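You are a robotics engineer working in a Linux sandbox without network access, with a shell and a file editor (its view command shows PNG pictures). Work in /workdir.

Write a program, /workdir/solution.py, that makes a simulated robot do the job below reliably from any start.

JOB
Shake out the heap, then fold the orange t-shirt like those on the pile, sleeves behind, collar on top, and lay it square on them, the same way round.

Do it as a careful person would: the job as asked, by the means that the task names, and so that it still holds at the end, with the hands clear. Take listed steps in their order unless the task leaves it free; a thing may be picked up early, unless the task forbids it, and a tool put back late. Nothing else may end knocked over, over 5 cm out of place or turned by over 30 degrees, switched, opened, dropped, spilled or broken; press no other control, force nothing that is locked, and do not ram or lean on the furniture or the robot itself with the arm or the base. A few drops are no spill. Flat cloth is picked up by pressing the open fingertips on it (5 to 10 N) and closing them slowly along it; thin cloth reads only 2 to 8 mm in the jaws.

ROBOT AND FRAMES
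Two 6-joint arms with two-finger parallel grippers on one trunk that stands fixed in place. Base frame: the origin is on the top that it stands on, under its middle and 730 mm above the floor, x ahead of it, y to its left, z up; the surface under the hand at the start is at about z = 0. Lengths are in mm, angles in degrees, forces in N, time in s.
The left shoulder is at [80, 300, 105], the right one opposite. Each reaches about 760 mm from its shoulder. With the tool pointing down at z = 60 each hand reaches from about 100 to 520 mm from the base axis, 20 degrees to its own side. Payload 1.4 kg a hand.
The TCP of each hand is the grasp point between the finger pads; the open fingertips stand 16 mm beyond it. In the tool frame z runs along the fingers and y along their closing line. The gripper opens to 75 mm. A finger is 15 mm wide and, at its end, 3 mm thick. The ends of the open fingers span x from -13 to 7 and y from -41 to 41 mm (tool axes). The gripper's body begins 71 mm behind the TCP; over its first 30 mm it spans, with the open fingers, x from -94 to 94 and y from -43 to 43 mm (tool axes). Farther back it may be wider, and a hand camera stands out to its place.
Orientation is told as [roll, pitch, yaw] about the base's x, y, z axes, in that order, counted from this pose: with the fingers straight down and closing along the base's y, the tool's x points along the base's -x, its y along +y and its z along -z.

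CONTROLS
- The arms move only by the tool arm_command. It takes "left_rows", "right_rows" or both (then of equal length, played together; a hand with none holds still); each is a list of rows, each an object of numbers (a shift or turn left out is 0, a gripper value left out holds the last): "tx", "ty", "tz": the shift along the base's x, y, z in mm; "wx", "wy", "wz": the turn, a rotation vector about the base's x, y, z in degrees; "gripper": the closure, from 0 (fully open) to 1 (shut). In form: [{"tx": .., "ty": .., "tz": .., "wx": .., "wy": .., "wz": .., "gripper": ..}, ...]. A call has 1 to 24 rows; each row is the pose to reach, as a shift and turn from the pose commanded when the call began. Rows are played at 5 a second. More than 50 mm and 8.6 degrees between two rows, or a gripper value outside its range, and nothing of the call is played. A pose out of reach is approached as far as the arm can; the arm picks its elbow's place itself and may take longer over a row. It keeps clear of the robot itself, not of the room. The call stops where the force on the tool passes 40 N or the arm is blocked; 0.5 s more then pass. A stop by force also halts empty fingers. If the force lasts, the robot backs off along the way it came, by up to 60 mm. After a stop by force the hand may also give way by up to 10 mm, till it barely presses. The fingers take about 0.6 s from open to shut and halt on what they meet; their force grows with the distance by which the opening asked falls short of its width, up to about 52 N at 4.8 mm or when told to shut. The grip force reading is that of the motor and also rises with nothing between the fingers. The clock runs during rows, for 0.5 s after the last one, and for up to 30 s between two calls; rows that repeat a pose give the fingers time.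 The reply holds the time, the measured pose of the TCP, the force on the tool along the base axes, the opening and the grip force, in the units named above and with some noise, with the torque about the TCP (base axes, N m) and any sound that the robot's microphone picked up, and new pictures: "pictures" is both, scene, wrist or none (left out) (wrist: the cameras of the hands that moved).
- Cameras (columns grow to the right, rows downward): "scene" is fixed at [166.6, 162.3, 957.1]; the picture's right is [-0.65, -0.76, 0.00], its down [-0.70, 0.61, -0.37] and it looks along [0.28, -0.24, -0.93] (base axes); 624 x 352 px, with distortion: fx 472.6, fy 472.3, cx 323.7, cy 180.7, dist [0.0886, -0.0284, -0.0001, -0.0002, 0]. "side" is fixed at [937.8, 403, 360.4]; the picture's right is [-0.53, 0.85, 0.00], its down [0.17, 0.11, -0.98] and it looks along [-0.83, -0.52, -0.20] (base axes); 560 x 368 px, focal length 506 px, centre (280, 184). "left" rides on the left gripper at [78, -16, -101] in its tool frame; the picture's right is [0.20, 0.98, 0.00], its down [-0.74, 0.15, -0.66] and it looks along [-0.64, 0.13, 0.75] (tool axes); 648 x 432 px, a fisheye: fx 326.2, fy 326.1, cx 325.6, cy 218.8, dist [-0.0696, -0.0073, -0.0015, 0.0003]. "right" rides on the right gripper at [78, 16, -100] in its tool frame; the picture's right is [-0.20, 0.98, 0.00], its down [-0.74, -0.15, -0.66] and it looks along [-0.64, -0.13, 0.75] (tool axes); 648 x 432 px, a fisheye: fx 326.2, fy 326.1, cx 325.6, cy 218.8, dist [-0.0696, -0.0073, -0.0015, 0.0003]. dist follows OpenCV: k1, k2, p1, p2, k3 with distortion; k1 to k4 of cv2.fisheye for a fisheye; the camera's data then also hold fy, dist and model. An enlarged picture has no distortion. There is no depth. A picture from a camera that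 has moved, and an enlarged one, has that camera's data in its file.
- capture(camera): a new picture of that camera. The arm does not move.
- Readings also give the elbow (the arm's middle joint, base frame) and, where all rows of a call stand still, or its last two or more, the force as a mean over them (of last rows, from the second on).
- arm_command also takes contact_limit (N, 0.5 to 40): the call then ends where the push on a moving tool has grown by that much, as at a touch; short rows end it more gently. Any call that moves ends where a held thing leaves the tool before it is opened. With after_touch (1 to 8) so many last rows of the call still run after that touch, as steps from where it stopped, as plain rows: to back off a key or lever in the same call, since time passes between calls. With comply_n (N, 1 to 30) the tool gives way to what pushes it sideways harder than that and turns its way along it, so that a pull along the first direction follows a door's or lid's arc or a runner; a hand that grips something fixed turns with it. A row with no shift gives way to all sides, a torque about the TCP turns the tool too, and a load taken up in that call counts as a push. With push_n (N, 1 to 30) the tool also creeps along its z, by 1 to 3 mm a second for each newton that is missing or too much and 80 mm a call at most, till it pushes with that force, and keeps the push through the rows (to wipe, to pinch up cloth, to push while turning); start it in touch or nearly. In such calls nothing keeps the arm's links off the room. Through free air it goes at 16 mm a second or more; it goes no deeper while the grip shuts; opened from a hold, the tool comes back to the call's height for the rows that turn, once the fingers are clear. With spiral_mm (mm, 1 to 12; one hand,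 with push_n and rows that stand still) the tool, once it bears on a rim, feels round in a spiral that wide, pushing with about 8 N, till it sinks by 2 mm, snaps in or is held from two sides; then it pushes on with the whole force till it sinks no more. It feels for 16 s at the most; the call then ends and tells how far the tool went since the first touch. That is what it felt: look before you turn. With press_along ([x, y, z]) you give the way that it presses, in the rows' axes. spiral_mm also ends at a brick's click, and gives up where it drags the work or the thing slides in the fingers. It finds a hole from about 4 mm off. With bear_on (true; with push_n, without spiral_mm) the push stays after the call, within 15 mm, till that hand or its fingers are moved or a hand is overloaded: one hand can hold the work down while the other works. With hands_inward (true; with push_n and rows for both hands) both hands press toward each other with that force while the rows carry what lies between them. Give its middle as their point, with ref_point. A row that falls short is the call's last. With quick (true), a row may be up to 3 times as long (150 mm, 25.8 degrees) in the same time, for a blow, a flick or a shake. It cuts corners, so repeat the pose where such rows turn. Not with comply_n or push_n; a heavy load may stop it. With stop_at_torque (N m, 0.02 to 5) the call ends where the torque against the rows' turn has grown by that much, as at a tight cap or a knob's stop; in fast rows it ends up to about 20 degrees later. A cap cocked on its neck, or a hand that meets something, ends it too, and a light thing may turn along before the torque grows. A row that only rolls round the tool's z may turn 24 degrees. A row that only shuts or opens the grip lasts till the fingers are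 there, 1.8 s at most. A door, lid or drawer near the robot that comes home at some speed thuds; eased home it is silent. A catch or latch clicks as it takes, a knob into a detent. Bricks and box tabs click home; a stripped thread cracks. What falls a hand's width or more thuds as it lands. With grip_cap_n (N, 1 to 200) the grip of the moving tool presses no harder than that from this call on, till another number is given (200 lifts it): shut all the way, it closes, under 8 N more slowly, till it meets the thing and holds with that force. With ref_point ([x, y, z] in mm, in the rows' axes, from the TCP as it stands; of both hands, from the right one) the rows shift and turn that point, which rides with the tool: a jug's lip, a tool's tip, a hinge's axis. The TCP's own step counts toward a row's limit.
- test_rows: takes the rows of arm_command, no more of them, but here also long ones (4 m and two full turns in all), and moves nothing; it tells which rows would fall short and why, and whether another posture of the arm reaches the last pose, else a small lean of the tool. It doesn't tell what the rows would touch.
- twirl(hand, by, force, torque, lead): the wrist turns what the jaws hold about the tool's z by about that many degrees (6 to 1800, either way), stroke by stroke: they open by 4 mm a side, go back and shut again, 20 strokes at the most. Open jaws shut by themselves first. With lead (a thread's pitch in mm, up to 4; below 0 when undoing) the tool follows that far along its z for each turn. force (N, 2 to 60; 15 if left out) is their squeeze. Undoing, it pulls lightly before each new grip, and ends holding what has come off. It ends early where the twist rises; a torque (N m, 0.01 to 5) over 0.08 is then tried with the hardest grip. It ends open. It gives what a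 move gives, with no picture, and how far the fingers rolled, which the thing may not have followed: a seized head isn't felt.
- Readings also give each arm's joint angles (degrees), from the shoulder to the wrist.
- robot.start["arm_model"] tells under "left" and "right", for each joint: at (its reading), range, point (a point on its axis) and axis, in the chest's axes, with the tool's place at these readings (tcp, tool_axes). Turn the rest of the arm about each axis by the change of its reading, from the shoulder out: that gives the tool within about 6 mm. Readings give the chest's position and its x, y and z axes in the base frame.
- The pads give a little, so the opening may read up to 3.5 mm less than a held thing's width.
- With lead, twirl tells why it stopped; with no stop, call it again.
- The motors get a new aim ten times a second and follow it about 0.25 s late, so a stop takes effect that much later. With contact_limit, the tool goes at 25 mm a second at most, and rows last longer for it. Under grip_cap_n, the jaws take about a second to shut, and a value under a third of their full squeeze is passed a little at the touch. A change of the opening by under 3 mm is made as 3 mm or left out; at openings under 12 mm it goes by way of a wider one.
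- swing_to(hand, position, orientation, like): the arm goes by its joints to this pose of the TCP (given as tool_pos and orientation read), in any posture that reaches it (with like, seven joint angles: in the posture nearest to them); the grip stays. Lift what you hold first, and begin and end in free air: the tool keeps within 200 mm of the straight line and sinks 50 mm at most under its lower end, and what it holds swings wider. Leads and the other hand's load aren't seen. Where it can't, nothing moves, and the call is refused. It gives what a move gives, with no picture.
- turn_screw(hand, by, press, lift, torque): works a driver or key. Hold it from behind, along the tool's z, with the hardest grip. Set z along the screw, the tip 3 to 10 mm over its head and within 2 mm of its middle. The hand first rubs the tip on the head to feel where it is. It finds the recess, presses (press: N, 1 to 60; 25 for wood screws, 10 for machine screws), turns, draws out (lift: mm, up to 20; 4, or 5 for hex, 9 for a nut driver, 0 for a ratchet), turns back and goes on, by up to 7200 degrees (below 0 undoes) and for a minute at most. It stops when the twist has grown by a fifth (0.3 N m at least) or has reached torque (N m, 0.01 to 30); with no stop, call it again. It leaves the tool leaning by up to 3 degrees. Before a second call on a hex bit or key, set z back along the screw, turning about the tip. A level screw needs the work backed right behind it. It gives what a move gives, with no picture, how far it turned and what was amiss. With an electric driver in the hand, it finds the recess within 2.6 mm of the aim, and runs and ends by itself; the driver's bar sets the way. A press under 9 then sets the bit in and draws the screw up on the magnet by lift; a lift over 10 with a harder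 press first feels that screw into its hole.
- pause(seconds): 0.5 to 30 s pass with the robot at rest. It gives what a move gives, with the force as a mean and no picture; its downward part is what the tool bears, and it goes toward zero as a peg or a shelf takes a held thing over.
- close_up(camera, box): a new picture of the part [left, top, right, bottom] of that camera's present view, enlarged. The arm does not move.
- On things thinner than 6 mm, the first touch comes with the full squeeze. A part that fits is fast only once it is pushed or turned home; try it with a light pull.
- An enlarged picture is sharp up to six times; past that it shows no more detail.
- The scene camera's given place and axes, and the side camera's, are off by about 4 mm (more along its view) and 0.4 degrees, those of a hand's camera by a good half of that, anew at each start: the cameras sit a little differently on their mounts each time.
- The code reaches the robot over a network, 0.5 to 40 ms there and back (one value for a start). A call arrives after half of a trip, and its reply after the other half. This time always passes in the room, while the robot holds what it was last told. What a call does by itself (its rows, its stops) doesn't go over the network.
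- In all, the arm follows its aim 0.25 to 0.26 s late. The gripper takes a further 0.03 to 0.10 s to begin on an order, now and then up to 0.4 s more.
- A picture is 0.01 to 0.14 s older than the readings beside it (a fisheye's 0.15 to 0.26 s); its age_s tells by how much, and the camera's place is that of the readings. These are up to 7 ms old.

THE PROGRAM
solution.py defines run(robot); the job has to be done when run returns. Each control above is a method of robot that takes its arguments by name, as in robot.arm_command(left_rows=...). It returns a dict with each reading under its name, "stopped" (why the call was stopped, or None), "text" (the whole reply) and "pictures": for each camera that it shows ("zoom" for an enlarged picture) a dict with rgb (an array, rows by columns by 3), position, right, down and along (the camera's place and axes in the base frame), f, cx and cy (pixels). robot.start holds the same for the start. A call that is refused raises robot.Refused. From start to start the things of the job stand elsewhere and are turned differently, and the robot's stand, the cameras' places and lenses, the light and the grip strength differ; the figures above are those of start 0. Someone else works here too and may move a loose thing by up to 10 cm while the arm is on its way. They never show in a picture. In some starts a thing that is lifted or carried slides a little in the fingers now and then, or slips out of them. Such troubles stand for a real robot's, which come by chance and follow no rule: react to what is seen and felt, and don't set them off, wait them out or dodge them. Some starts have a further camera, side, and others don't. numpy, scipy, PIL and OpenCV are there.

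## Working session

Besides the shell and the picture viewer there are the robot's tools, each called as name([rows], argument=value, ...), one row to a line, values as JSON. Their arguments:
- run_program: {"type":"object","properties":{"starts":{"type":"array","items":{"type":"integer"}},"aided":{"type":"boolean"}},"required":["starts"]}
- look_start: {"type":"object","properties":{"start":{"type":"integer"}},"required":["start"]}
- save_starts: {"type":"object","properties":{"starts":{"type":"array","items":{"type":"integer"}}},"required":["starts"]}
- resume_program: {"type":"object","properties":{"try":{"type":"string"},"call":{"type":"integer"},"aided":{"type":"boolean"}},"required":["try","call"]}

Start 0 reads:
time_s: 0.0
left_tool_pos: [396.5, 297.2, 117.8]
left_orientation: [-0.2, 0.8, 0.0]
left_contact_force: [-0.4, 0.5, -0.1]
left_torque: [0.02, 0.0, -0.01]
left_width: 74.9
left_finger_force: 0.0
left_joint angles: [0.4, 25.1, 0.0, 75.5, 80.1, 89.8, 0.4]
left_elbow: [191.8, 299.0, 343.8]
right_tool_pos: [392.6, -296.4, 123.5]
right_orientation: [0.2, 2.3, 0.0]
right_contact_force: [-1.2, 0.3, 0.1]
right_torque: [0.01, -0.01, 0.03]
right_width: 74.9
right_finger_force: 0.0
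right_joint angles: [0.4, 25.7, 0.0, 73.7, 82.8, 89.8, 0.5]
right_elbow: [194.9, -299.0, 343.1]
chest position: [0.0, -0.1, 105.0]
chest axes: [[1.0, 0.0, 0.0], [0.0, 1.0, 0.0], [0.0, 0.0, 1.0]]
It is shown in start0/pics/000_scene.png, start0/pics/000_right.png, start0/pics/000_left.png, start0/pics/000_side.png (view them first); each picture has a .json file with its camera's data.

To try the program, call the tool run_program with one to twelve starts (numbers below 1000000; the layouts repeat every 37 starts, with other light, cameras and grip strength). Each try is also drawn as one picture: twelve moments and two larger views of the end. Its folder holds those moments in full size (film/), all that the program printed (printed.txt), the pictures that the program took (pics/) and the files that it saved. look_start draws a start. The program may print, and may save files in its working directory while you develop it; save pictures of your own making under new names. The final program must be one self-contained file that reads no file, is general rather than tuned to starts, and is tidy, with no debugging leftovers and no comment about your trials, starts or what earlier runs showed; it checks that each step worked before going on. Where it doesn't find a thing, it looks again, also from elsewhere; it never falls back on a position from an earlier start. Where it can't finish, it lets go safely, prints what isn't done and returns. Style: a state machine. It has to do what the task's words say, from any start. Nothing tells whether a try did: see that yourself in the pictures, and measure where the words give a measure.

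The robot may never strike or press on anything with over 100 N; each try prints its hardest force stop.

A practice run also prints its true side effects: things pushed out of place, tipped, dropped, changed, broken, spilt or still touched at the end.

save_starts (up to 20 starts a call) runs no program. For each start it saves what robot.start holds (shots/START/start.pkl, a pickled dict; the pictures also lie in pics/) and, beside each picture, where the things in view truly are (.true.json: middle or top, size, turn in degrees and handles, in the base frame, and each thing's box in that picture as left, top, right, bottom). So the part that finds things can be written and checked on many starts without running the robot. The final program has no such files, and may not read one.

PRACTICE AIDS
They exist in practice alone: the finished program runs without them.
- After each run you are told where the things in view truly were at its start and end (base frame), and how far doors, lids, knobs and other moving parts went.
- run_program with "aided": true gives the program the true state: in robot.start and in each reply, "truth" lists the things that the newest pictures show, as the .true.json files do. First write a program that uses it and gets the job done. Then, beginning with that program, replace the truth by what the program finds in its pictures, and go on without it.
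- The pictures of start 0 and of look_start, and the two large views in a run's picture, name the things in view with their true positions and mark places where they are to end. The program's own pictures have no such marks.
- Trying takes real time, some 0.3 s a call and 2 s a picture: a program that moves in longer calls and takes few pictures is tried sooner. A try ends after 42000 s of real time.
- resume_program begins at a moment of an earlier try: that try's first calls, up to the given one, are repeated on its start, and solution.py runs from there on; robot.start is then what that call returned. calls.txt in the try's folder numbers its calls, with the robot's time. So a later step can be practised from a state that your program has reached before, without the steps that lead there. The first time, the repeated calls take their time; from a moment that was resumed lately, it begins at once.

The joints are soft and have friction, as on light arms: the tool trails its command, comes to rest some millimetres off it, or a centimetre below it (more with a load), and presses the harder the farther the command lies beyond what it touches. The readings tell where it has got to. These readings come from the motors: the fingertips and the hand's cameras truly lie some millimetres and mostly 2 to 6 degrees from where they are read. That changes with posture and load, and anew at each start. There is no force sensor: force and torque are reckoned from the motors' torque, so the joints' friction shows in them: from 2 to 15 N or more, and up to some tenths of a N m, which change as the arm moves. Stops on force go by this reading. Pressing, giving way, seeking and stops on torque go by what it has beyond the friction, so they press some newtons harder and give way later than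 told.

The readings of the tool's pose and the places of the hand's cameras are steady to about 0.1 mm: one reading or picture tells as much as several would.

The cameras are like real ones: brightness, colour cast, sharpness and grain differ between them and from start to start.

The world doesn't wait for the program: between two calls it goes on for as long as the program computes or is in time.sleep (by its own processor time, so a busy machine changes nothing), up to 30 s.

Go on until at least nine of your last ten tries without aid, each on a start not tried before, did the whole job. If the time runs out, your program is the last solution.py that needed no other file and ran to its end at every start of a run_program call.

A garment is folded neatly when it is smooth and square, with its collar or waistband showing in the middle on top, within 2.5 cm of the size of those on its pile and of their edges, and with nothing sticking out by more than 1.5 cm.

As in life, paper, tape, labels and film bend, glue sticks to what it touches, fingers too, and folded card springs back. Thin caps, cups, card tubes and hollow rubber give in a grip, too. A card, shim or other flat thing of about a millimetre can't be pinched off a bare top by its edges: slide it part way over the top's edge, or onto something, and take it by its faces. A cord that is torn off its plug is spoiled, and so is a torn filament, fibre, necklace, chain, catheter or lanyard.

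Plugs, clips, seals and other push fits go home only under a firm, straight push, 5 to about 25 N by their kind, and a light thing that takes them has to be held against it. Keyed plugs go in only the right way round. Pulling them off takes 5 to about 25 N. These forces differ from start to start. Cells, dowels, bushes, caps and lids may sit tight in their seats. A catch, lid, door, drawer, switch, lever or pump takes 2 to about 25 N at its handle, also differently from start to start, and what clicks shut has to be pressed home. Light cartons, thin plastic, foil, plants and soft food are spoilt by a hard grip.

```bash
cd /workdir; ls -laR . | head -50; nproc; free -g; python3 -c "import sys; print(sys.version)"; pip list 2>/dev/null
```

```text
.:
total 16
drwxr-xr-x  4 agent agent 4096 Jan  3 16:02 .
drwxr-xr-x 22 root  root  4096 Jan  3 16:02 ..
drwxr-xr-x  2 agent agent 4096 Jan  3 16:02 pics
drwxr-xr-x  3 agent agent 4096 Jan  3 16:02 start0

./pics:
total 8
drwxr-xr-x 2 agent agent 4096 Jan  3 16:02 .
drwxr-xr-x 4 agent agent 4096 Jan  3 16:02 ..

./start0:
total 12
drwxr-xr-x 3 agent agent 4096 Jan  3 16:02 .
drwxr-xr-x 4 agent agent 4096 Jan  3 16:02 ..
drwxr-xr-x 2 agent agent 4096 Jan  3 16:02 pics

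./start0/pics:
total 1496
drwxr-xr-x 2 agent agent   4096 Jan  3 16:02 .
drwxr-xr-x 3 agent agent   4096 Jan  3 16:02 ..
-rw-r--r-- 1 agent agent    270 Jan  1  1970 000_left.json
-rw-r--r-- 1 agent agent 391130 Jan  1  1970 000_left.png
-rw-r--r-- 1 agent agent    274 Jan  1  1970 000_right.json
-rw-r--r-- 1 agent agent 403477 Jan  1  1970 000_right.png
-rw-r--r-- 1 agent agent    275 Jan  1  1970 000_scene.json
-rw-r--r-- 1 agent agent 374856 Jan  1  1970 000_scene.png
-rw-r--r-- 1 agent agent    195 Jan  1  1970 000_side.json
-rw-r--r-- 1 agent agent 327689 Jan  1  1970 000_side.png
2
               total        used        free      shared  buff/cache   available
Mem:               3           0           3           0           0           3
Swap:              0           0           0
3.13.15 (main, Aug  5 2026, 12:25:43) [GCC 15.3.0]
```

View /workdir/start0/pics/000_scene.png

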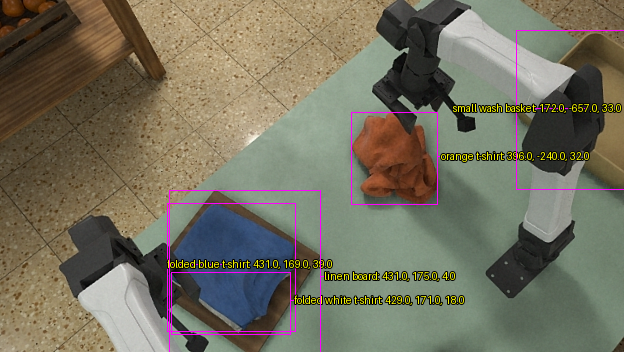

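View /workdir/start0/pics/000_side.png

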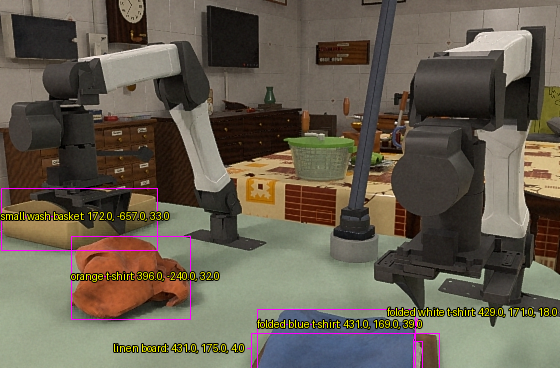

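View /workdir/start0/pics/000_left.png

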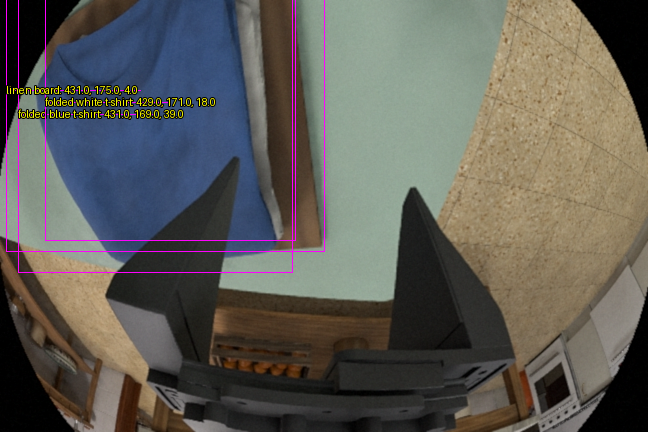

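View /workdir/start0/pics/000_right.png

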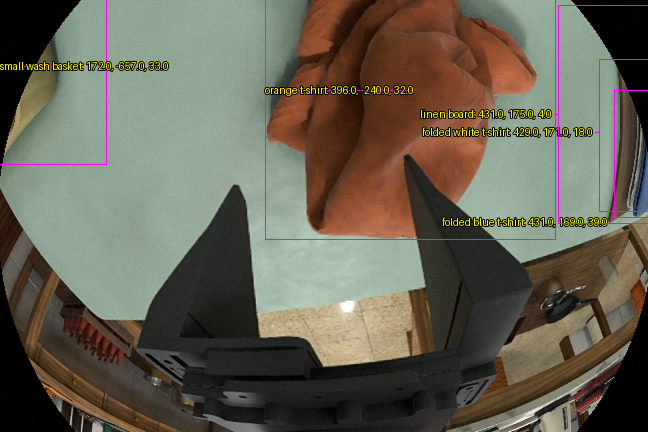

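save_starts(starts=[0,1,2,3,4,5,6,7,8,9,10,11,12,13,14,15,16,17,18,19])

```text
shots/0: start.pkl, pics/000_scene.true.json, pics/000_right.true.json, pics/000_left.true.json, pics/000_side.true.json
shots/1: start.pkl, pics/000_scene.true.json, pics/000_right.true.json, pics/000_left.true.json, pics/000_side.true.json
shots/2: start.pkl, pics/000_scene.true.json, pics/000_right.true.json, pics/000_left.true.json, pics/000_side.true.json
shots/3: start.pkl, pics/000_scene.true.json, pics/000_right.true.json, pics/000_left.true.json, pics/000_side.true.json
shots/4: start.pkl, pics/000_scene.true.json, pics/000_right.true.json, pics/000_left.true.json, pics/000_side.true.json
shots/5: start.pkl, pics/000_scene.true.json, pics/000_right.true.json, pics/000_left.true.json, pics/000_side.true.json
shots/6: start.pkl, pics/000_scene.true.json, pics/000_right.true.json, pics/000_left.true.json, pics/000_side.true.json
shots/7: start.pkl, pics/000_scene.true.json, pics/000_right.true.json, pics/000_left.true.json, pics/000_side.true.json
shots/8: start.pkl, pics/000_scene.true.json, pics/000_right.true.json, pics/000_left.true.json, pics/000_side.true.json
shots/9: start.pkl, pics/000_scene.true.json, pics/000_right.true.json, pics/000_left.true.json, pics/000_side.true.json
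shots/10: start.pkl, pics/000_scene.true.json, pics/000_right.true.json, pics/000_left.true.json, pics/000_side.true.json
shots/11: start.pkl, pics/000_scene.true.json, pics/000_right.true.json, pics/000_left.true.json, pics/000_side.true.json
shots/12: start.pkl, pics/000_scene.true.json, pics/000_right.true.json, pics/000_left.true.json, pics/000_side.true.json
shots/13: start.pkl, pics/000_scene.true.json, pics/000_right.true.json, pics/000_left.true.json, pics/000_side.true.json
shots/14: start.pkl, pics/000_scene.true.json, pics/000_right.true.json, pics/000_left.true.json, pics/000_side.true.json
shots/15: start.pkl, pics/000_scene.true.json, pics/000_right.true.json, pics/000_left.true.json, pics/000_side.true.json
shots/16: start.pkl, pics/000_scene.true.json, pics/000_right.true.json, pics/000_left.true.json, pics/000_side.true.json
shots/17: start.pkl, pics/000_scene.true.json, pics/000_right.true.json, pics/000_left.true.json, pics/000_side.true.json
shots/18: start.pkl, pics/000_scene.true.json, pics/000_right.true.json, pics/000_left.true.json, pics/000_side.true.json
shots/19: start.pkl, pics/000_scene.true.json, pics/000_right.true.json, pics/000_left.true.json, pics/000_side.true.json
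```

```bash
cd /workdir; cat start0/pics/*.json; python3 -c "
import numpy, scipy, cv2, PIL; print(numpy.__version__, scipy.__version__, cv2.__version__, PIL.__version__)"; python3 -c "import matplotlib" ; python3 -c "import numba"; python3 -c "import mujoco"; python3 -c "import torch"; python3 -c "import sklearn"; which gcc g++ cc clang
```

```text
{"position": [319.6, 281.7, 219.0], "right": [-0.203, 0.9792, 0.0011], "down": [0.748, 0.1543, 0.6455], "along": [0.6319, 0.1319, -0.7637], "f": 326.2, "cx": 325.6, "cy": 218.8, "fy": 326.1, "dist": [-0.0696, -0.0073, -0.0015, 0.0003], "model": "fisheye", "age_s": 0.21}{"position": [318.3, -280.7, 226.5], "right": [0.2038, 0.979, -0.0041], "down": [0.7642, -0.1564, 0.6257], "along": [0.612, -0.1307, -0.7801], "f": 326.2, "cx": 325.6, "cy": 218.8, "fy": 326.1, "dist": [-0.0696, -0.0073, -0.0015, 0.0003], "model": "fisheye", "age_s": 0.223}{"position": [166.6, 162.3, 957.1], "right": [-0.6529, -0.7574, 0.0], "down": [-0.705, 0.6077, -0.3656], "along": [0.2769, -0.2387, -0.9308], "f": 472.6, "cx": 323.7, "cy": 180.7, "fy": 472.3, "dist": [0.0886, -0.0284, -0.0001, -0.0002, 0], "model": "radial", "age_s": 0.073}{"position": [937.8, 403.0, 360.4], "right": [-0.5293, 0.8485, 0.0], "down": [0.1736, 0.1083, -0.9788], "along": [-0.8305, -0.5181, -0.2047], "f": 505.5, "cx": 280.0, "cy": 184.0, "age_s": 0.073}2.3.5 1.16.1 4.12.0 12.3.0Traceback (most recent call last):
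  File "<string>", line 1, in <module>
    import matplotlib
ModuleNotFoundError: No module named 'matplotlib'
Traceback (most recent call last):
  File "<string>", line 1, in <module>
    import numba
ModuleNotFoundError: No module named 'numba'
Traceback (most recent call last):
  File "<string>", line 1, in <module>
    import torch
ModuleNotFoundError: No module named 'torch'
Traceback (most recent call last):
  File "<string>", line 1, in <module>
    import sklearn
ModuleNotFoundError: No module named 'sklearn'
which: no gcc in (/usr/local/sbin:/usr/local/bin:/usr/sbin:/usr/bin:/sbin:/bin)
which: no g++ in (/usr/local/sbin:/usr/local/bin:/usr/sbin:/usr/bin:/sbin:/bin)
which: no cc in (/usr/local/sbin:/usr/local/bin:/usr/sbin:/usr/bin:/sbin:/bin)
which: no clang in (/usr/local/sbin:/usr/local/bin:/usr/sbin:/usr/bin:/sbin:/bin)
```

```bash
cd /workdir; ls shots/0 shots/0/pics; cat shots/0/pics/000_scene.true.json; echo; python3 -c "
import pickle
d=pickle.load(open('shots/0/start.pkl','rb'))
for k,v in d.items():
    if k=='pictures':
        for c,p in v.items(): print(c,{a:(b.shape if hasattr(b,'shape') and b.ndim>1 else b) for a,b in p.items()})
    else: print(k,':',v)
"
```

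```text
shots/0:
pics
start.pkl

shots/0/pics:
000_left.json
000_left.png
000_left.true.json
000_right.json
000_right.png
000_right.true.json
000_scene.json
000_scene.png
000_scene.true.json
000_side.json
000_side.png
000_side.true.json
{"time_s": 0.0, "things": [{"name": "orange t-shirt", "centre": [396.0, -240.0, 32.0], "corners": [[277.0, -244.0, 12.0], [417.0, -336.0, 13.0], [495.0, -244.0, 35.0], [373.0, -130.0, 30.0]], "top_z": 102.0, "own_corners": [[386.0, -284.0, 2.0], [380.0, -221.0, 1.0], [374.0, -143.0, 1.0], [458.0, -262.0, 1.0]], "lies_open": 0.2, "neck": [379.0, -210.0, 51.0], "box": [351, 112, 437, 204]}, {"name": "folded blue t-shirt", "centre": [431.0, 169.0, 39.0], "size": [189.0, 229.0, 21.0], "yaw": 108.0, "tilt": 0, "foot_top_z": [29.0, 50.0], "box": [167, 203, 295, 331]}, {"name": "folded white t-shirt", "centre": [429.0, 171.0, 18.0], "size": [189.0, 229.0, 21.0], "yaw": 105.0, "tilt": 0, "foot_top_z": [6.0, 30.0], "box": [171, 272, 290, 334]}, {"name": "linen board", "centre": [431.0, 175.0, 4.0], "size": [230.0, 270.0, 8.0], "yaw": 107.0, "tilt": 0, "foot_top_z": [0.0, 8.0], "box": [169, 190, 320, 359]}, {"name": "small wash basket", "centre": [172.0, -657.0, 33.0], "size": [260.0, 280.0, 66.0], "yaw": 94.0, "tilt": 0, "foot_top_z": [0.0, 66.0], "box": [516, 30, 655, 189]}]}
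stopped : None
text : time_s: 0.0
left_tool_pos: [396.5, 297.2, 117.8]
left_orientation: [-0.2, 0.8, 0.0]
left_contact_force: [-0.4, 0.5, -0.1]
left_torque: [0.02, 0.0, -0.01]
left_width: 74.9
left_finger_force: 0.0
left_joint angles: [0.4, 25.1, 0.0, 75.5, 80.1, 89.8, 0.4]
left_elbow: [191.8, 299.0, 343.8]
right_tool_pos: [392.6, -296.4, 123.5]
right_orientation: [0.2, 2.3, 0.0]
right_contact_force: [-1.2, 0.3, 0.1]
right_torque: [0.01, -0.01, 0.03]
right_width: 74.9
right_finger_force: 0.0
right_joint angles: [0.4, 25.7, 0.0, 73.7, 82.8, 89.8, 0.5]
right_elbow: [194.9, -299.0, 343.1]
chest position: [0.0, -0.1, 105.0]
chest axes: [[1.0, 0.0, 0.0], [0.0, 1.0, 0.0], [0.0, 0.0, 1.0]]
time_s : 0.0
left_tool_pos : [396.5, 297.2, 117.8]
left_orientation : [-0.2, 0.8, 0.0]
left_contact_force : [-0.4, 0.5, -0.1]
left_torque : [0.02, 0.0, -0.01]
left_width : 74.9
left_finger_force : 0.0
left_joint angles : [0.4, 25.1, 0.0, 75.5, 80.1, 89.8, 0.4]
left_elbow : [191.8, 299.0, 343.8]
right_tool_pos : [392.6, -296.4, 123.5]
right_orientation : [0.2, 2.3, 0.0]
right_contact_force : [-1.2, 0.3, 0.1]
right_torque : [0.01, -0.01, 0.03]
right_width : 74.9
right_finger_force : 0.0
right_joint angles : [0.4, 25.7, 0.0, 73.7, 82.8, 89.8, 0.5]
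right_elbow : [194.9, -299.0, 343.1]
chest position : [0.0, -0.1, 105.0]
chest axes : [[1.0, 0.0, 0.0], [0.0, 1.0, 0.0], [0.0, 0.0, 1.0]]
scene {'position': array([166.6, 162.3, 957.1]), 'right': array([-0.6529, -0.7574,  0.    ]), 'down': array([-0.705 ,  0.6077, -0.3656]), 'along': array([ 0.2769, -0.2387, -0.9308]), 'f': 472.6, 'cx': 323.7, 'cy': 180.7, 'fy': 472.3, 'dist': array([ 0.0886, -0.0284, -0.0001, -0.0002,  0.    ]), 'model': 'radial', 'age_s': 0.073, 'rgb': (352, 624, 3)}
right {'position': array([ 318.3, -280.7,  226.5]), 'right': array([ 0.2038,  0.979 , -0.0041]), 'down': array([ 0.7642, -0.1564,  0.6257]), 'along': array([ 0.612 , -0.1307, -0.7801]), 'f': 326.2, 'cx': 325.6, 'cy': 218.8, 'fy': 326.1, 'dist': array([-0.0696, -0.0073, -0.0015,  0.0003]), 'model': 'fisheye', 'age_s': 0.223, 'rgb': (432, 648, 3)}
left {'position': array([319.6, 281.7, 219. ]), 'right': array([-0.203 ,  0.9792,  0.0011]), 'down': array([0.748 , 0.1543, 0.6455]), 'along': array([ 0.6319,  0.1319, -0.7637]), 'f': 326.2, 'cx': 325.6, 'cy': 218.8, 'fy': 326.1, 'dist': array([-0.0696, -0.0073, -0.0015,  0.0003]), 'model': 'fisheye', 'age_s': 0.21, 'rgb': (432, 648, 3)}
side {'position': array([937.8, 403. , 360.4]), 'right': array([-0.5293,  0.8485,  0.    ]), 'down': array([ 0.1736,  0.1083, -0.9788]), 'along': array([-0.8305, -0.5181, -0.2047]), 'f': 505.5, 'cx': 280.0, 'cy': 184.0, 'age_s': 0.073, 'rgb': (368, 560, 3)}
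arm_model : {'left': {'at': [0.36, 25.15, 0.0, 75.55, 80.1, 89.8, 0.39], 'range': [[-148.0, 173.0], [-88.0, 118.0], [0.0, 0.0], [2.0, 175.0], [-88.0, 88.0], [2.0, 178.0], [-118.0, 118.0]], 'point': [[60.0, 300.0, -40.9], [80.0, 299.8, 0.0], [80.0, 299.8, 0.0], [192.2, 299.1, 239.0], [444.1, 297.5, 252.5], [482.5, 297.3, 177.9], [442.5, 297.5, 143.2]], 'axis': [[0.0, 0.0, -1.0], [0.0063, 1.0, 0.0], [0.0, 0.0, 0.0], [0.0063, 1.0, 0.0], [0.0063, 1.0, 0.0], [0.9999, -0.0063, -0.0139], [0.0139, 0.0034, 0.9999]], 'slides': [False, False, False, False, False, False, False], 'tcp': [396.7, 297.0, 12.8], 'tool_axes': [[-0.9999, -0.0005, 0.0139], [-0.0005, 1.0, -0.0034], [-0.0139, -0.0034, -0.9999]]}, 'right': {'at': [0.44, 25.72, 0.0, 73.71, 82.83, 89.81, 0.48], 'range': [[-148.0, 173.0], [-88.0, 118.0], [0.0, 0.0], [2.0, 175.0], [-88.0, 88.0], [2.0, 178.0], [-118.0, 118.0]], 'point': [[60.0, -300.0, -40.9], [80.0, -299.8, 0.0], [80.0, -299.8, 0.0], [194.6, -298.9, 237.9], [446.1, -297.0, 256.9], [482.6, -296.8, 181.4], [441.8, -297.0, 147.7]], 'axis': [[0.0, 0.0, 1.0], [-0.0077, 1.0, 0.0], [0.0, 0.0, 0.0], [-0.0077, 1.0, 0.0], [-0.0077, 1.0, 0.0], [-0.9992, -0.0077, 0.0394], [-0.0394, 0.0031, -0.9992]], 'slides': [False, False, False, False, False, False, False], 'tcp': [392.6, -296.5, 18.6], 'tool_axes': [[-0.9992, 0.0006, 0.0394], [0.0008, 1.0, 0.0031], [-0.0394, 0.0031, -0.9992]]}}
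```

save_starts(starts=[20,21,22,23,24,25,26,27,28,29,30,31,32,33,34,35,36])

```text
shots/20: start.pkl, pics/000_scene.true.json, pics/000_right.true.json, pics/000_left.true.json, pics/000_side.true.json
shots/21: start.pkl, pics/000_scene.true.json, pics/000_right.true.json, pics/000_left.true.json, pics/000_side.true.json
shots/22: start.pkl, pics/000_scene.true.json, pics/000_right.true.json, pics/000_left.true.json, pics/000_side.true.json
shots/23: start.pkl, pics/000_scene.true.json, pics/000_right.true.json, pics/000_left.true.json, pics/000_side.true.json
shots/24: start.pkl, pics/000_scene.true.json, pics/000_right.true.json, pics/000_left.true.json, pics/000_side.true.json
shots/25: start.pkl, pics/000_scene.true.json, pics/000_right.true.json, pics/000_left.true.json, pics/000_side.true.json
shots/26: start.pkl, pics/000_scene.true.json, pics/000_right.true.json, pics/000_left.true.json, pics/000_side.true.json
shots/27: start.pkl, pics/000_scene.true.json, pics/000_right.true.json, pics/000_left.true.json, pics/000_side.true.json
shots/28: start.pkl, pics/000_scene.true.json, pics/000_right.true.json, pics/000_left.true.json, pics/000_side.true.json
shots/29: start.pkl, pics/000_scene.true.json, pics/000_right.true.json, pics/000_left.true.json, pics/000_side.true.json
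shots/30: start.pkl, pics/000_scene.true.json, pics/000_right.true.json, pics/000_left.true.json, pics/000_side.true.json
shots/31: start.pkl, pics/000_scene.true.json, pics/000_right.true.json, pics/000_left.true.json, pics/000_side.true.json
shots/32: start.pkl, pics/000_scene.true.json, pics/000_right.true.json, pics/000_left.true.json, pics/000_side.true.json
shots/33: start.pkl, pics/000_scene.true.json, pics/000_right.true.json, pics/000_left.true.json, pics/000_side.true.json
shots/34: start.pkl, pics/000_scene.true.json, pics/000_right.true.json, pics/000_left.true.json, pics/000_side.true.json
shots/35: start.pkl, pics/000_scene.true.json, pics/000_right.true.json, pics/000_left.true.json, pics/000_side.true.json
shots/36: start.pkl, pics/000_scene.true.json, pics/000_right.true.json, pics/000_left.true.json, pics/000_side.true.json
```

```bash
cd /workdir; mkdir -p dev; cat > dev/mont.py <<'E'
import pickle,json,numpy as np,cv2
ims=[]
for s in range(37):
    d=pickle.load(open(f'shots/{s}/start.pkl','rb'))
    t=json.load(open(f'shots/{s}/pics/000_scene.true.json'))
    p=d['pictures']['scene']
    print(s,'cam',p['position'],p['along'],p['f'],p['rgb'].shape,'L',d['left_tool_pos'],'R',d['right_tool_pos'],'chest',d['chest position'])
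    for th in t['things']:
        print('    ',th['name'],th['centre'],th.get('size'),th.get('yaw'),th.get('foot_top_z'),th.get('top_z',''))
    im=p['rgb'].copy(); cv2.putText(im,str(s),(5,25),0,0.9,(255,255,0),2)
    ims.append(im)
for k in range(0,37,12):
    g=ims[k:k+12]
    while len(g)<12: g.append(np.zeros_like(ims[0]))
    m=np.vstack([np.hstack(g[i:i+3]) for i in range(0,12,3)])
    cv2.imwrite(f'dev/m{k}.png',m[:,:,::-1])
E
python3 dev/mont.py
```

```text
0 cam [166.6 162.3 957.1] [ 0.2769 -0.2387 -0.9308] 472.6 (352, 624, 3) L [396.5, 297.2, 117.8] R [392.6, -296.4, 123.5] chest [0.0, -0.1, 105.0]
     orange t-shirt [396.0, -240.0, 32.0] None None None 102.0
     folded blue t-shirt [431.0, 169.0, 39.0] [189.0, 229.0, 21.0] 108.0 [29.0, 50.0] 
     folded white t-shirt [429.0, 171.0, 18.0] [189.0, 229.0, 21.0] 105.0 [6.0, 30.0] 
     linen board [431.0, 175.0, 4.0] [230.0, 270.0, 8.0] 107.0 [0.0, 8.0] 
     small wash basket [172.0, -657.0, 33.0] [260.0, 280.0, 66.0] 94.0 [0.0, 66.0] 
1 cam [-15.7 106.9 925.9] [ 0.4671 -0.1456 -0.8721] 472.6 (352, 624, 3) L [394.1, 296.7, 119.1] R [396.1, -296.2, 121.4] chest [-0.0, 0.1, 105.0]
     orange t-shirt [347.0, -263.0, 32.0] None None None 102.0
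     folded blue t-shirt [438.0, 166.0, 39.0] [189.0, 229.0, 21.0] 98.0 [29.0, 50.0] 
     folded white t-shirt [436.0, 170.0, 18.0] [189.0, 229.0, 21.0] 96.0 [6.0, 30.0] 
     linen board [438.0, 171.0, 4.0] [230.0, 270.0, 8.0] 97.0 [0.0, 8.0] 
2 cam [225.2  77.4 987.3] [ 0.1865 -0.1111 -0.9762] 472.6 (352, 624, 3) L [396.2, 296.7, 116.6] R [396.2, -296.3, 121.8] chest [-0.2, -0.1, 104.9]
     orange t-shirt [344.0, -222.0, 32.0] None None None 102.0
     folded blue t-shirt [410.0, 173.0, 39.0] [189.0, 229.0, 21.0] 110.0 [29.0, 50.0] 
     folded white t-shirt [408.0, 182.0, 18.0] [189.0, 229.0, 21.0] 107.0 [6.0, 30.0] 
     linen board [409.0, 178.0, 4.0] [230.0, 270.0, 8.0] 109.0 [0.0, 8.0] 
     small wash basket [99.0, -576.0, 33.0] [260.0, 280.0, 66.0] 94.0 [0.0, 66.0] 
3 cam [178.3 556.2 736.6] [ 0.2077 -0.7021 -0.6811] 366.7 (352, 624, 3) L [395.7, 296.8, 117.8] R [394.1, -296.6, 122.9] chest [0.0, -0.2, 105.0]
     orange t-shirt [431.0, -262.0, 32.0] None None None 102.0
     folded blue t-shirt [471.0, 174.0, 39.0] [189.0, 229.0, 21.0] 65.0 [29.0, 50.0] 
     folded white t-shirt [477.0, 176.0, 18.0] [189.0, 229.0, 21.0] 62.0 [6.0, 30.0] 
     linen board [474.0, 178.0, 4.0] [230.0, 270.0, 8.0] 64.0 [0.0, 8.0] 
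     small wash basket [138.0, -620.0, 33.0] [260.0, 280.0, 66.0] 79.0 [0.0, 66.0] 
4 cam [ 319.5  -10.9 1007.2] [-0.0559  0.071  -0.9959] 332.4 (352, 624, 3) L [396.7, 296.8, 117.2] R [397.7, -297.0, 121.3] chest [0.0, 0.0, 105.0]
     orange t-shirt [255.0, 156.0, 32.0] None None None 102.0
     small wash basket [625.0, -77.0, 33.0] [260.0, 280.0, 66.0] 165.0 [0.0, 66.0] 
5 cam [ 201.9 -291.7  919.1] [ 0.1949  0.3609 -0.912 ] 472.6 (352, 624, 3) L [396.5, 296.5, 117.0] R [395.9, -296.7, 122.5] chest [-0.0, 0.0, 104.9]
     orange t-shirt [389.0, -195.0, 32.0] None None None 102.0
     folded blue t-shirt [483.0, 217.0, 39.0] [189.0, 229.0, 21.0] 100.0 [29.0, 50.0] 
     folded white t-shirt [481.0, 220.0, 18.0] [189.0, 229.0, 21.0] 98.0 [6.0, 30.0] 
     linen board [483.0, 222.0, 4.0] [230.0, 270.0, 8.0] 99.0 [0.0, 8.0] 
     small wash basket [118.0, -566.0, 33.0] [260.0, 280.0, 66.0] 85.0 [0.0, 66.0] 
6 cam [ 242.7  -50.2 1025.8] [-0.0207  0.1163 -0.993 ] 315.8 (352, 624, 3) L [393.1, 296.7, 116.8] R [395.8, -296.4, 121.5] chest [-0.1, 0.1, 105.1]
     orange t-shirt [189.0, -123.0, 31.0] None None None 114.0
     small wash basket [439.0, 245.0, 33.0] [260.0, 280.0, 66.0] -86.0 [0.0, 66.0] 
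     folded blue t-shirt [125.0, -533.0, 39.0] [189.0, 229.0, 21.0] -98.0 [29.0, 50.0] 
     folded white t-shirt [122.0, -546.0, 18.0] [189.0, 229.0, 21.0] -101.0 [6.0, 30.0] 
     linen board [123.0, -537.0, 4.0] [230.0, 270.0, 8.0] -99.0 [0.0, 8.0] 
7 cam [ 288.3 -134.4  986.1] [-0.0494  0.1649 -0.9851] 336.4 (352, 624, 3) L [395.6, 296.7, 116.5] R [396.9, -296.5, 121.3] chest [-0.1, -0.1, 105.1]
     orange t-shirt [300.0, -231.0, 32.0] None None None 102.0
     folded blue t-shirt [372.0, 154.0, 39.0] [189.0, 229.0, 21.0] 90.0 [29.0, 50.0] 
     folded white t-shirt [371.0, 161.0, 18.0] [189.0, 229.0, 21.0] 88.0 [6.0, 30.0] 
     linen board [373.0, 159.0, 4.0] [230.0, 270.0, 8.0] 89.0 [0.0, 8.0] 
     filter spares board [298.0, -375.0, -191.0] [140.0, 120.0, 18.0] 87.0 [-200.0, -182.0] 
     mould divider board [241.0, -28.0, -189.0] [260.0, 280.0, 22.0] 87.0 [-200.0, -178.0] 
8 cam [164.9  40.4 985.5] [ 0.1679 -0.0309 -0.9853] 472.6 (352, 624, 3) L [397.9, 296.4, 116.3] R [397.0, -296.7, 121.2] chest [0.0, 0.0, 105.1]
     orange t-shirt [335.0, -212.0, 32.0] None None None 102.0
     folded blue t-shirt [421.0, 155.0, 39.0] [189.0, 229.0, 21.0] 98.0 [29.0, 50.0] 
     folded white t-shirt [419.0, 157.0, 18.0] [189.0, 229.0, 21.0] 95.0 [6.0, 30.0] 
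     linen board [422.0, 160.0, 4.0] [230.0, 270.0, 8.0] 96.0 [0.0, 8.0] 
9 cam [199.2 118.8 985.4] [ 0.163  -0.1712 -0.9717] 472.6 (352, 624, 3) L [392.6, 296.7, 118.6] R [396.9, -296.5, 121.7] chest [0.1, 0.0, 105.0]
     orange t-shirt [333.0, -190.0, 32.0] None None None 102.0
     folded blue t-shirt [343.0, 277.0, 39.0] [189.0, 229.0, 21.0] 90.0 [29.0, 50.0] 
     folded white t-shirt [344.0, 289.0, 18.0] [189.0, 229.0, 21.0] 87.0 [6.0, 30.0] 
     linen board [344.0, 282.0, 4.0] [230.0, 270.0, 8.0] 88.0 [0.0, 8.0] 
     small wash basket [63.0, -572.0, 33.0] [260.0, 280.0, 66.0] 80.0 [0.0, 66.0] 
10 cam [ 64.  128.8 957.7] [ 0.3759 -0.1462 -0.9151] 472.6 (352, 624, 3) L [396.7, 296.6, 117.7] R [398.2, -296.4, 121.9] chest [0.1, -0.1, 105.2]
     orange t-shirt [420.0, -312.0, 31.0] None None None 109.0
     folded blue t-shirt [520.0, 101.0, 39.0] [189.0, 229.0, 21.0] 93.0 [29.0, 50.0] 
     folded white t-shirt [519.0, 104.0, 18.0] [189.0, 229.0, 21.0] 90.0 [6.0, 30.0] 
     linen board [521.0, 106.0, 4.0] [230.0, 270.0, 8.0] 92.0 [0.0, 8.0] 
11 cam [221.   70.1 994.4] [ 0.1545 -0.1208 -0.9806] 472.6 (352, 624, 3) L [397.9, 296.5, 107.5] R [397.6, -296.3, 121.8] chest [0.1, 0.0, 104.8]
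     orange t-shirt [298.0, -248.0, 32.0] None None None 102.0
     folded blue t-shirt [400.0, 144.0, 39.0] [189.0, 229.0, 21.0] 88.0 [29.0, 50.0] 
     folded white t-shirt [401.0, 152.0, 18.0] [189.0, 229.0, 21.0] 86.0 [6.0, 30.0] 
     linen board [402.0, 149.0, 4.0] [230.0, 270.0, 8.0] 87.0 [0.0, 8.0] 
12 cam [ 59.5 147.5 949.3] [ 0.3682 -0.1504 -0.9175] 472.6 (352, 624, 3) L [396.3, 296.4, 116.6] R [396.0, -296.6, 121.6] chest [0.1, 0.2, 104.8]
     orange t-shirt [347.0, -195.0, 32.0] None None None 102.0
     folded blue t-shirt [388.0, 208.0, 39.0] [189.0, 229.0, 21.0] 118.0 [29.0, 50.0] 
     folded white t-shirt [386.0, 219.0, 18.0] [189.0, 229.0, 21.0] 115.0 [6.0, 30.0] 
     linen board [387.0, 213.0, 4.0] [230.0, 270.0, 8.0] 117.0 [0.0, 8.0] 
     soap mould base [305.0, 274.0, -153.0] [276.0, 190.0, 94.0] 89.0 [-200.0, -106.0] 
     cross divider [424.0, -62.0, -159.0] [132.0, 4.0, 66.0] 89.0 [-192.0, -126.0] 
     small wash basket [109.0, -578.0, 33.0] [260.0, 280.0, 66.0] 99.0 [0.0, 66.0] 
     mould divider board [300.0, -10.0, -189.0] [260.0, 280.0, 22.0] 89.0 [-200.0, -178.0] 
13 cam [218.6 598.4 685.7] [ 0.1532 -0.7565 -0.6358] 368.3 (352, 624, 3) L [396.7, 296.8, 116.3] R [397.2, -296.7, 121.3] chest [-0.0, 0.1, 105.1]
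     orange t-shirt [435.0, -253.0, 31.0] None None None 113.0
     folded blue t-shirt [473.0, 203.0, 39.0] [189.0, 229.0, 21.0] 66.0 [29.0, 50.0] 
     folded white t-shirt [479.0, 206.0, 18.0] [189.0, 229.0, 21.0] 63.0 [6.0, 30.0] 
     linen board [476.0, 207.0, 4.0] [230.0, 270.0, 8.0] 65.0 [0.0, 8.0] 
     small wash basket [151.0, -614.0, 33.0] [260.0, 280.0, 66.0] 93.0 [0.0, 66.0] 
14 cam [ 96.6   4.2 970.8] [ 0.2589 -0.0144 -0.9658] 472.6 (352, 624, 3) L [396.2, 296.7, 117.6] R [395.2, -296.7, 123.0] chest [-0.1, -0.1, 104.9]
     orange t-shirt [361.0, -230.0, 31.0] None None None 114.0
     folded blue t-shirt [412.0, 163.0, 39.0] [189.0, 229.0, 21.0] 110.0 [29.0, 50.0] 
     folded white t-shirt [410.0, 166.0, 18.0] [189.0, 229.0, 21.0] 107.0 [6.0, 30.0] 
     linen board [412.0, 168.0, 4.0] [230.0, 270.0, 8.0] 109.0 [0.0, 8.0] 
     small wash basket [176.0, -648.0, 33.0] [260.0, 280.0, 66.0] 88.0 [0.0, 66.0] 
15 cam [275.9 -78.  994.5] [ 0.022   0.0304 -0.9993] 472.6 (352, 624, 3) L [398.2, 296.2, 124.6] R [396.7, -296.6, 122.0] chest [0.0, 0.3, 104.9]
     orange t-shirt [311.0, -211.0, 31.0] None None None 114.0
     folded blue t-shirt [393.0, 203.0, 39.0] [189.0, 229.0, 21.0] 92.0 [29.0, 50.0] 
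     folded white t-shirt [391.0, 207.0, 18.0] [189.0, 229.0, 21.0] 90.0 [6.0, 30.0] 
     linen board [394.0, 208.0, 4.0] [230.0, 270.0, 8.0] 91.0 [0.0, 8.0] 
16 cam [332.3   8.8 994.8] [-0.0613 -0.0617 -0.9962] 359.2 (352, 624, 3) L [396.4, 296.0, 116.1] R [396.9, -296.6, 121.1] chest [0.1, 0.1, 104.9]
     orange t-shirt [306.0, -208.0, 32.0] None None None 102.0
     folded blue t-shirt [345.0, 210.0, 39.0] [189.0, 229.0, 21.0] 80.0 [29.0, 50.0] 
     folded white t-shirt [348.0, 224.0, 18.0] [189.0, 229.0, 21.0] 78.0 [6.0, 30.0] 
     linen board [347.0, 214.0, 4.0] [230.0, 270.0, 8.0] 79.0 [0.0, 8.0] 
17 cam [ 212.2  -92.4 1027.3] [ 0.096   0.0611 -0.9935] 446.8 (352, 624, 3) L [395.6, 296.5, 116.8] R [396.7, -296.6, 121.4] chest [-0.0, 0.1, 104.9]
     orange t-shirt [201.0, -147.0, 31.0] None None None 114.0
     small wash basket [420.0, 282.0, 33.0] [260.0, 280.0, 66.0] -89.0 [0.0, 66.0] 
     folded blue t-shirt [200.0, -555.0, 39.0] [189.0, 229.0, 21.0] -91.0 [29.0, 50.0] 
     folded white t-shirt [198.0, -569.0, 18.0] [189.0, 229.0, 21.0] -94.0 [6.0, 30.0] 
     linen board [198.0, -560.0, 4.0] [230.0, 270.0, 8.0] -93.0 [0.0, 8.0] 
18 cam [ 156.9 -141.4  983. ] [ 0.1603  0.0966 -0.9823] 472.6 (352, 624, 3) L [397.1, 296.3, 116.4] R [396.8, -296.5, 121.4] chest [0.1, 0.0, 104.8]
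     orange t-shirt [285.0, -219.0, 32.0] None None None 102.0
     folded blue t-shirt [334.0, 204.0, 39.0] [189.0, 229.0, 21.0] 99.0 [29.0, 50.0] 
     folded white t-shirt [332.0, 206.0, 18.0] [189.0, 229.0, 21.0] 97.0 [6.0, 30.0] 
     linen board [335.0, 209.0, 4.0] [230.0, 270.0, 8.0] 98.0 [0.0, 8.0] 
19 cam [ 45.5 106.7 937.6] [ 0.4219 -0.1154 -0.8993] 472.6 (352, 624, 3) L [396.9, 297.0, 117.3] R [397.9, -296.3, 121.6] chest [-0.0, -0.1, 105.0]
     orange t-shirt [412.0, -164.0, 31.0] None None None 114.0
     folded blue t-shirt [460.0, 240.0, 39.0] [189.0, 229.0, 21.0] 86.0 [29.0, 50.0] 
     folded white t-shirt [462.0, 255.0, 18.0] [189.0, 229.0, 21.0] 83.0 [6.0, 30.0] 
     linen board [461.0, 245.0, 4.0] [230.0, 270.0, 8.0] 85.0 [0.0, 8.0] 
     small wash basket [143.0, -575.0, 33.0] [260.0, 280.0, 66.0] 90.0 [0.0, 66.0] 
20 cam [ 239.1 -147.   977.3] [ 0.1256  0.1753 -0.9765] 472.6 (352, 624, 3) L [397.1, 296.6, 116.6] R [396.5, -296.8, 121.4] chest [0.1, -0.0, 105.0]
     orange t-shirt [339.0, -226.0, 32.0] None None None 102.0
     folded blue t-shirt [402.0, 173.0, 39.0] [189.0, 229.0, 21.0] 96.0 [29.0, 50.0] 
     folded white t-shirt [400.0, 176.0, 18.0] [189.0, 229.0, 21.0] 93.0 [6.0, 30.0] 
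     linen board [403.0, 178.0, 4.0] [230.0, 270.0, 8.0] 95.0 [0.0, 8.0] 
     small wash basket [88.0, -587.0, 33.0] [260.0, 280.0, 66.0] 84.0 [0.0, 66.0] 
21 cam [297.7 241.6 942.4] [ 0.0093 -0.5716 -0.8205] 472.6 (352, 624, 3) L [396.8, 296.6, 116.8] R [396.2, -297.0, 121.9] chest [-0.1, 0.1, 104.8]
     orange t-shirt [412.0, -255.0, 32.0] None None None 102.0
     folded blue t-shirt [442.0, 193.0, 39.0] [189.0, 229.0, 21.0] 97.0 [29.0, 50.0] 
     folded white t-shirt [440.0, 198.0, 18.0] [189.0, 229.0, 21.0] 95.0 [6.0, 30.0] 
     linen board [442.0, 198.0, 4.0] [230.0, 270.0, 8.0] 96.0 [0.0, 8.0] 
     small wash basket [178.0, -675.0, 33.0] [260.0, 280.0, 66.0] 94.0 [0.0, 66.0] 
22 cam [223.9 124.8 981.1] [ 0.1099 -0.2197 -0.9694] 392.3 (352, 624, 3) L [397.3, 296.7, 116.9] R [394.3, -296.6, 122.4] chest [-0.1, 0.0, 104.9]
     orange t-shirt [323.0, -270.0, 32.0] None None None 102.0
     folded blue t-shirt [405.0, 89.0, 39.0] [189.0, 229.0, 21.0] 59.0 [29.0, 50.0] 
     folded white t-shirt [412.0, 91.0, 18.0] [189.0, 229.0, 21.0] 56.0 [6.0, 30.0] 
     linen board [409.0, 93.0, 4.0] [230.0, 270.0, 8.0] 57.0 [0.0, 8.0] 
23 cam [ 75.5  68.2 969.8] [ 0.328  -0.1159 -0.9376] 472.6 (352, 624, 3) L [396.2, 296.7, 117.0] R [394.9, -297.0, 122.0] chest [0.1, -0.1, 105.0]
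     orange t-shirt [329.0, -284.0, 32.0] None None None 102.0
     folded blue t-shirt [387.0, 140.0, 39.0] [189.0, 229.0, 21.0] 99.0 [29.0, 50.0] 
     folded white t-shirt [385.0, 142.0, 18.0] [189.0, 229.0, 21.0] 96.0 [6.0, 30.0] 
     linen board [387.0, 145.0, 4.0] [230.0, 270.0, 8.0] 97.0 [0.0, 8.0] 
24 cam [  70.5 -120.5  945.1] [ 0.2994  0.1002 -0.9488] 472.6 (352, 624, 3) L [396.8, 296.9, 118.3] R [394.7, -296.7, 124.1] chest [0.1, -0.0, 105.0]
     orange t-shirt [389.0, -177.0, 31.0] None None None 114.0
     folded blue t-shirt [461.0, 231.0, 39.0] [189.0, 229.0, 21.0] 102.0 [29.0, 50.0] 
     folded white t-shirt [459.0, 233.0, 18.0] [189.0, 229.0, 21.0] 99.0 [6.0, 30.0] 
     linen board [462.0, 236.0, 4.0] [230.0, 270.0, 8.0] 101.0 [0.0, 8.0] 
     small wash basket [70.0, -555.0, 33.0] [260.0, 280.0, 66.0] 87.0 [0.0, 66.0] 
25 cam [168.8 348.5 955.5] [ 0.0331 -0.2652 -0.9636] 380.7 (352, 624, 3) L [396.3, 296.8, 116.9] R [386.8, -220.7, 121.7] chest [-0.0, 0.0, 104.9]
     orange t-shirt [205.0, 390.0, 32.0] None None None 102.0
     small wash basket [635.0, 477.0, 33.0] [260.0, 280.0, 66.0] -143.0 [0.0, 66.0] 
26 cam [ 335.8 -203.6  974.7] [-0.0469  0.1617 -0.9857] 405.4 (352, 624, 3) L [393.3, 296.9, 119.8] R [398.0, -296.6, 121.2] chest [-0.0, -0.0, 105.2]
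     orange t-shirt [310.0, -177.0, 31.0] None None None 114.0
     folded blue t-shirt [388.0, 196.0, 39.0] [189.0, 229.0, 21.0] 96.0 [29.0, 50.0] 
     folded white t-shirt [388.0, 203.0, 18.0] [189.0, 229.0, 21.0] 94.0 [6.0, 30.0] 
     linen board [389.0, 201.0, 4.0] [230.0, 270.0, 8.0] 95.0 [0.0, 8.0] 
     cross divider [370.0, -41.0, -159.0] [132.0, 4.0, 66.0] 94.0 [-192.0, -126.0] 
     small wash basket [114.0, -587.0, 33.0] [260.0, 280.0, 66.0] 94.0 [0.0, 66.0] 
27 cam [ 82.6 169.4 951.5] [ 0.378  -0.198  -0.9044] 472.6 (352, 624, 3) L [397.2, 296.8, 105.8] R [396.0, -296.3, 121.8] chest [0.1, -0.0, 105.1]
     orange t-shirt [367.0, -192.0, 31.0] None None None 114.0
     folded blue t-shirt [391.0, 245.0, 39.0] [189.0, 229.0, 21.0] 75.0 [29.0, 50.0] 
     folded white t-shirt [396.0, 251.0, 18.0] [189.0, 229.0, 21.0] 72.0 [6.0, 30.0] 
     linen board [393.0, 249.0, 4.0] [230.0, 270.0, 8.0] 73.0 [0.0, 8.0] 
     small wash basket [107.0, -565.0, 33.0] [260.0, 280.0, 66.0] 107.0 [0.0, 66.0] 
28 cam [198.  -22.9 991.1] [ 0.1358 -0.0289 -0.9903] 472.6 (352, 624, 3) L [396.1, 296.4, 109.6] R [398.0, -296.6, 123.3] chest [-0.1, -0.1, 105.0]
     orange t-shirt [335.0, -182.0, 31.0] None None None 114.0
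     folded blue t-shirt [370.0, 227.0, 39.0] [189.0, 229.0, 21.0] 77.0 [29.0, 50.0] 
     folded white t-shirt [374.0, 237.0, 18.0] [189.0, 229.0, 21.0] 74.0 [6.0, 30.0] 
     linen board [373.0, 231.0, 4.0] [230.0, 270.0, 8.0] 75.0 [0.0, 8.0] 
     small wash basket [77.0, -582.0, 33.0] [260.0, 280.0, 66.0] 98.0 [0.0, 66.0] 
29 cam [146.8  87.  968.8] [ 0.2695 -0.0854 -0.9592] 472.6 (352, 624, 3) L [396.6, 296.4, 119.4] R [398.2, -296.6, 124.0] chest [0.0, -0.0, 105.0]
     orange t-shirt [394.0, -160.0, 32.0] None None None 102.0
     folded blue t-shirt [454.0, 267.0, 39.0] [189.0, 229.0, 21.0] 83.0 [29.0, 50.0] 
     folded white t-shirt [456.0, 282.0, 18.0] [189.0, 229.0, 21.0] 81.0 [6.0, 30.0] 
     linen board [456.0, 272.0, 4.0] [230.0, 270.0, 8.0] 82.0 [0.0, 8.0] 
     small wash basket [113.0, -562.0, 33.0] [260.0, 280.0, 66.0] 82.0 [0.0, 66.0] 
     mould divider board [341.0, 24.0, -189.0] [260.0, 280.0, 22.0] 91.0 [-200.0, -178.0] 
30 cam [-21.7 669.4 629.9] [ 0.342  -0.6513 -0.6774] 472.6 (352, 624, 3) L [397.1, 296.5, 116.6] R [386.3, -221.7, 121.6] chest [0.1, 0.0, 105.1]
     orange t-shirt [202.0, 360.0, 32.0] None None None 102.0
     small wash basket [621.0, 464.0, 33.0] [260.0, 280.0, 66.0] -152.0 [0.0, 66.0] 
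31 cam [341.9  -7.1 986.8] [ 0.0053  0.03   -0.9995] 472.6 (352, 624, 3) L [396.4, 296.8, 117.2] R [398.1, -296.4, 121.6] chest [0.1, 0.1, 105.1]
     orange t-shirt [390.0, -182.0, 32.0] None None None 102.0
     folded blue t-shirt [430.0, 248.0, 39.0] [189.0, 229.0, 21.0] 91.0 [29.0, 50.0] 
     folded white t-shirt [431.0, 258.0, 18.0] [189.0, 229.0, 21.0] 88.0 [6.0, 30.0] 
     linen board [431.0, 253.0, 4.0] [230.0, 270.0, 8.0] 89.0 [0.0, 8.0] 
     small wash basket [139.0, -550.0, 33.0] [260.0, 280.0, 66.0] 103.0 [0.0, 66.0] 
32 cam [ 304.1   69.1 1012.8] [-0.1499 -0.0835 -0.9852] 338.4 (352, 624, 3) L [397.2, 297.0, 116.4] R [395.8, -296.7, 121.5] chest [-0.0, 0.2, 104.9]
     orange t-shirt [226.0, 146.0, 32.0] None None None 102.0
     small wash basket [344.0, -269.0, 33.0] [260.0, 280.0, 66.0] 146.0 [0.0, 66.0] 
33 cam [1107.9  -76.9  459.8] [-0.9366  0.0606 -0.345 ] 472.6 (352, 624, 3) L [397.6, 296.2, 118.8] R [393.4, -296.7, 124.2] chest [0.1, 0.2, 104.8]
     orange t-shirt [443.0, -292.0, 32.0] None None None 102.0
     folded blue t-shirt [515.0, 145.0, 39.0] [189.0, 229.0, 21.0] 77.0 [29.0, 50.0] 
     folded white t-shirt [519.0, 157.0, 18.0] [189.0, 229.0, 21.0] 75.0 [6.0, 30.0] 
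     linen board [517.0, 150.0, 4.0] [230.0, 270.0, 8.0] 76.0 [0.0, 8.0] 
34 cam [248.9  69.8 986. ] [ 0.1558 -0.1052 -0.9822] 472.6 (352, 624, 3) L [395.6, 296.6, 120.1] R [396.3, -296.7, 121.6] chest [-0.1, 0.1, 105.2]
     orange t-shirt [376.0, -196.0, 32.0] None None None 102.0
     folded blue t-shirt [476.0, 175.0, 39.0] [189.0, 229.0, 21.0] 76.0 [29.0, 50.0] 
     folded white t-shirt [480.0, 188.0, 18.0] [189.0, 229.0, 21.0] 74.0 [6.0, 30.0] 
     linen board [478.0, 180.0, 4.0] [230.0, 270.0, 8.0] 75.0 [0.0, 8.0] 
     small wash basket [134.0, -557.0, 33.0] [260.0, 280.0, 66.0] 98.0 [0.0, 66.0] 
35 cam [199.9 -84.7 988.1] [ 0.0978  0.0354 -0.9946] 472.6 (352, 624, 3) L [397.7, 296.8, 123.0] R [396.7, -296.7, 121.7] chest [-0.0, 0.2, 105.0]
     orange t-shirt [310.0, -265.0, 32.0] None None None 102.0
     folded blue t-shirt [326.0, 158.0, 39.0] [189.0, 229.0, 21.0] 114.0 [29.0, 50.0] 
     folded white t-shirt [324.0, 166.0, 18.0] [189.0, 229.0, 21.0] 111.0 [6.0, 30.0] 
     linen board [325.0, 163.0, 4.0] [230.0, 270.0, 8.0] 113.0 [0.0, 8.0] 
36 cam [166.1 -64.1 972.7] [ 0.1876  0.0363 -0.9816] 472.6 (352, 624, 3) L [399.2, 295.9, 124.1] R [397.1, -297.0, 121.7] chest [-0.1, -0.0, 105.1]
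     orange t-shirt [403.0, -211.0, 31.0] None None None 114.0
     folded blue t-shirt [456.0, 201.0, 39.0] [189.0, 229.0, 21.0] 92.0 [29.0, 50.0] 
     folded white t-shirt [457.0, 214.0, 18.0] [189.0, 229.0, 21.0] 90.0 [6.0, 30.0] 
     linen board [457.0, 206.0, 4.0] [230.0, 270.0, 8.0] 91.0 [0.0, 8.0] 
     small wash basket [164.0, -628.0, 33.0] [260.0, 280.0, 66.0] 101.0 [0.0, 66.0] 
```

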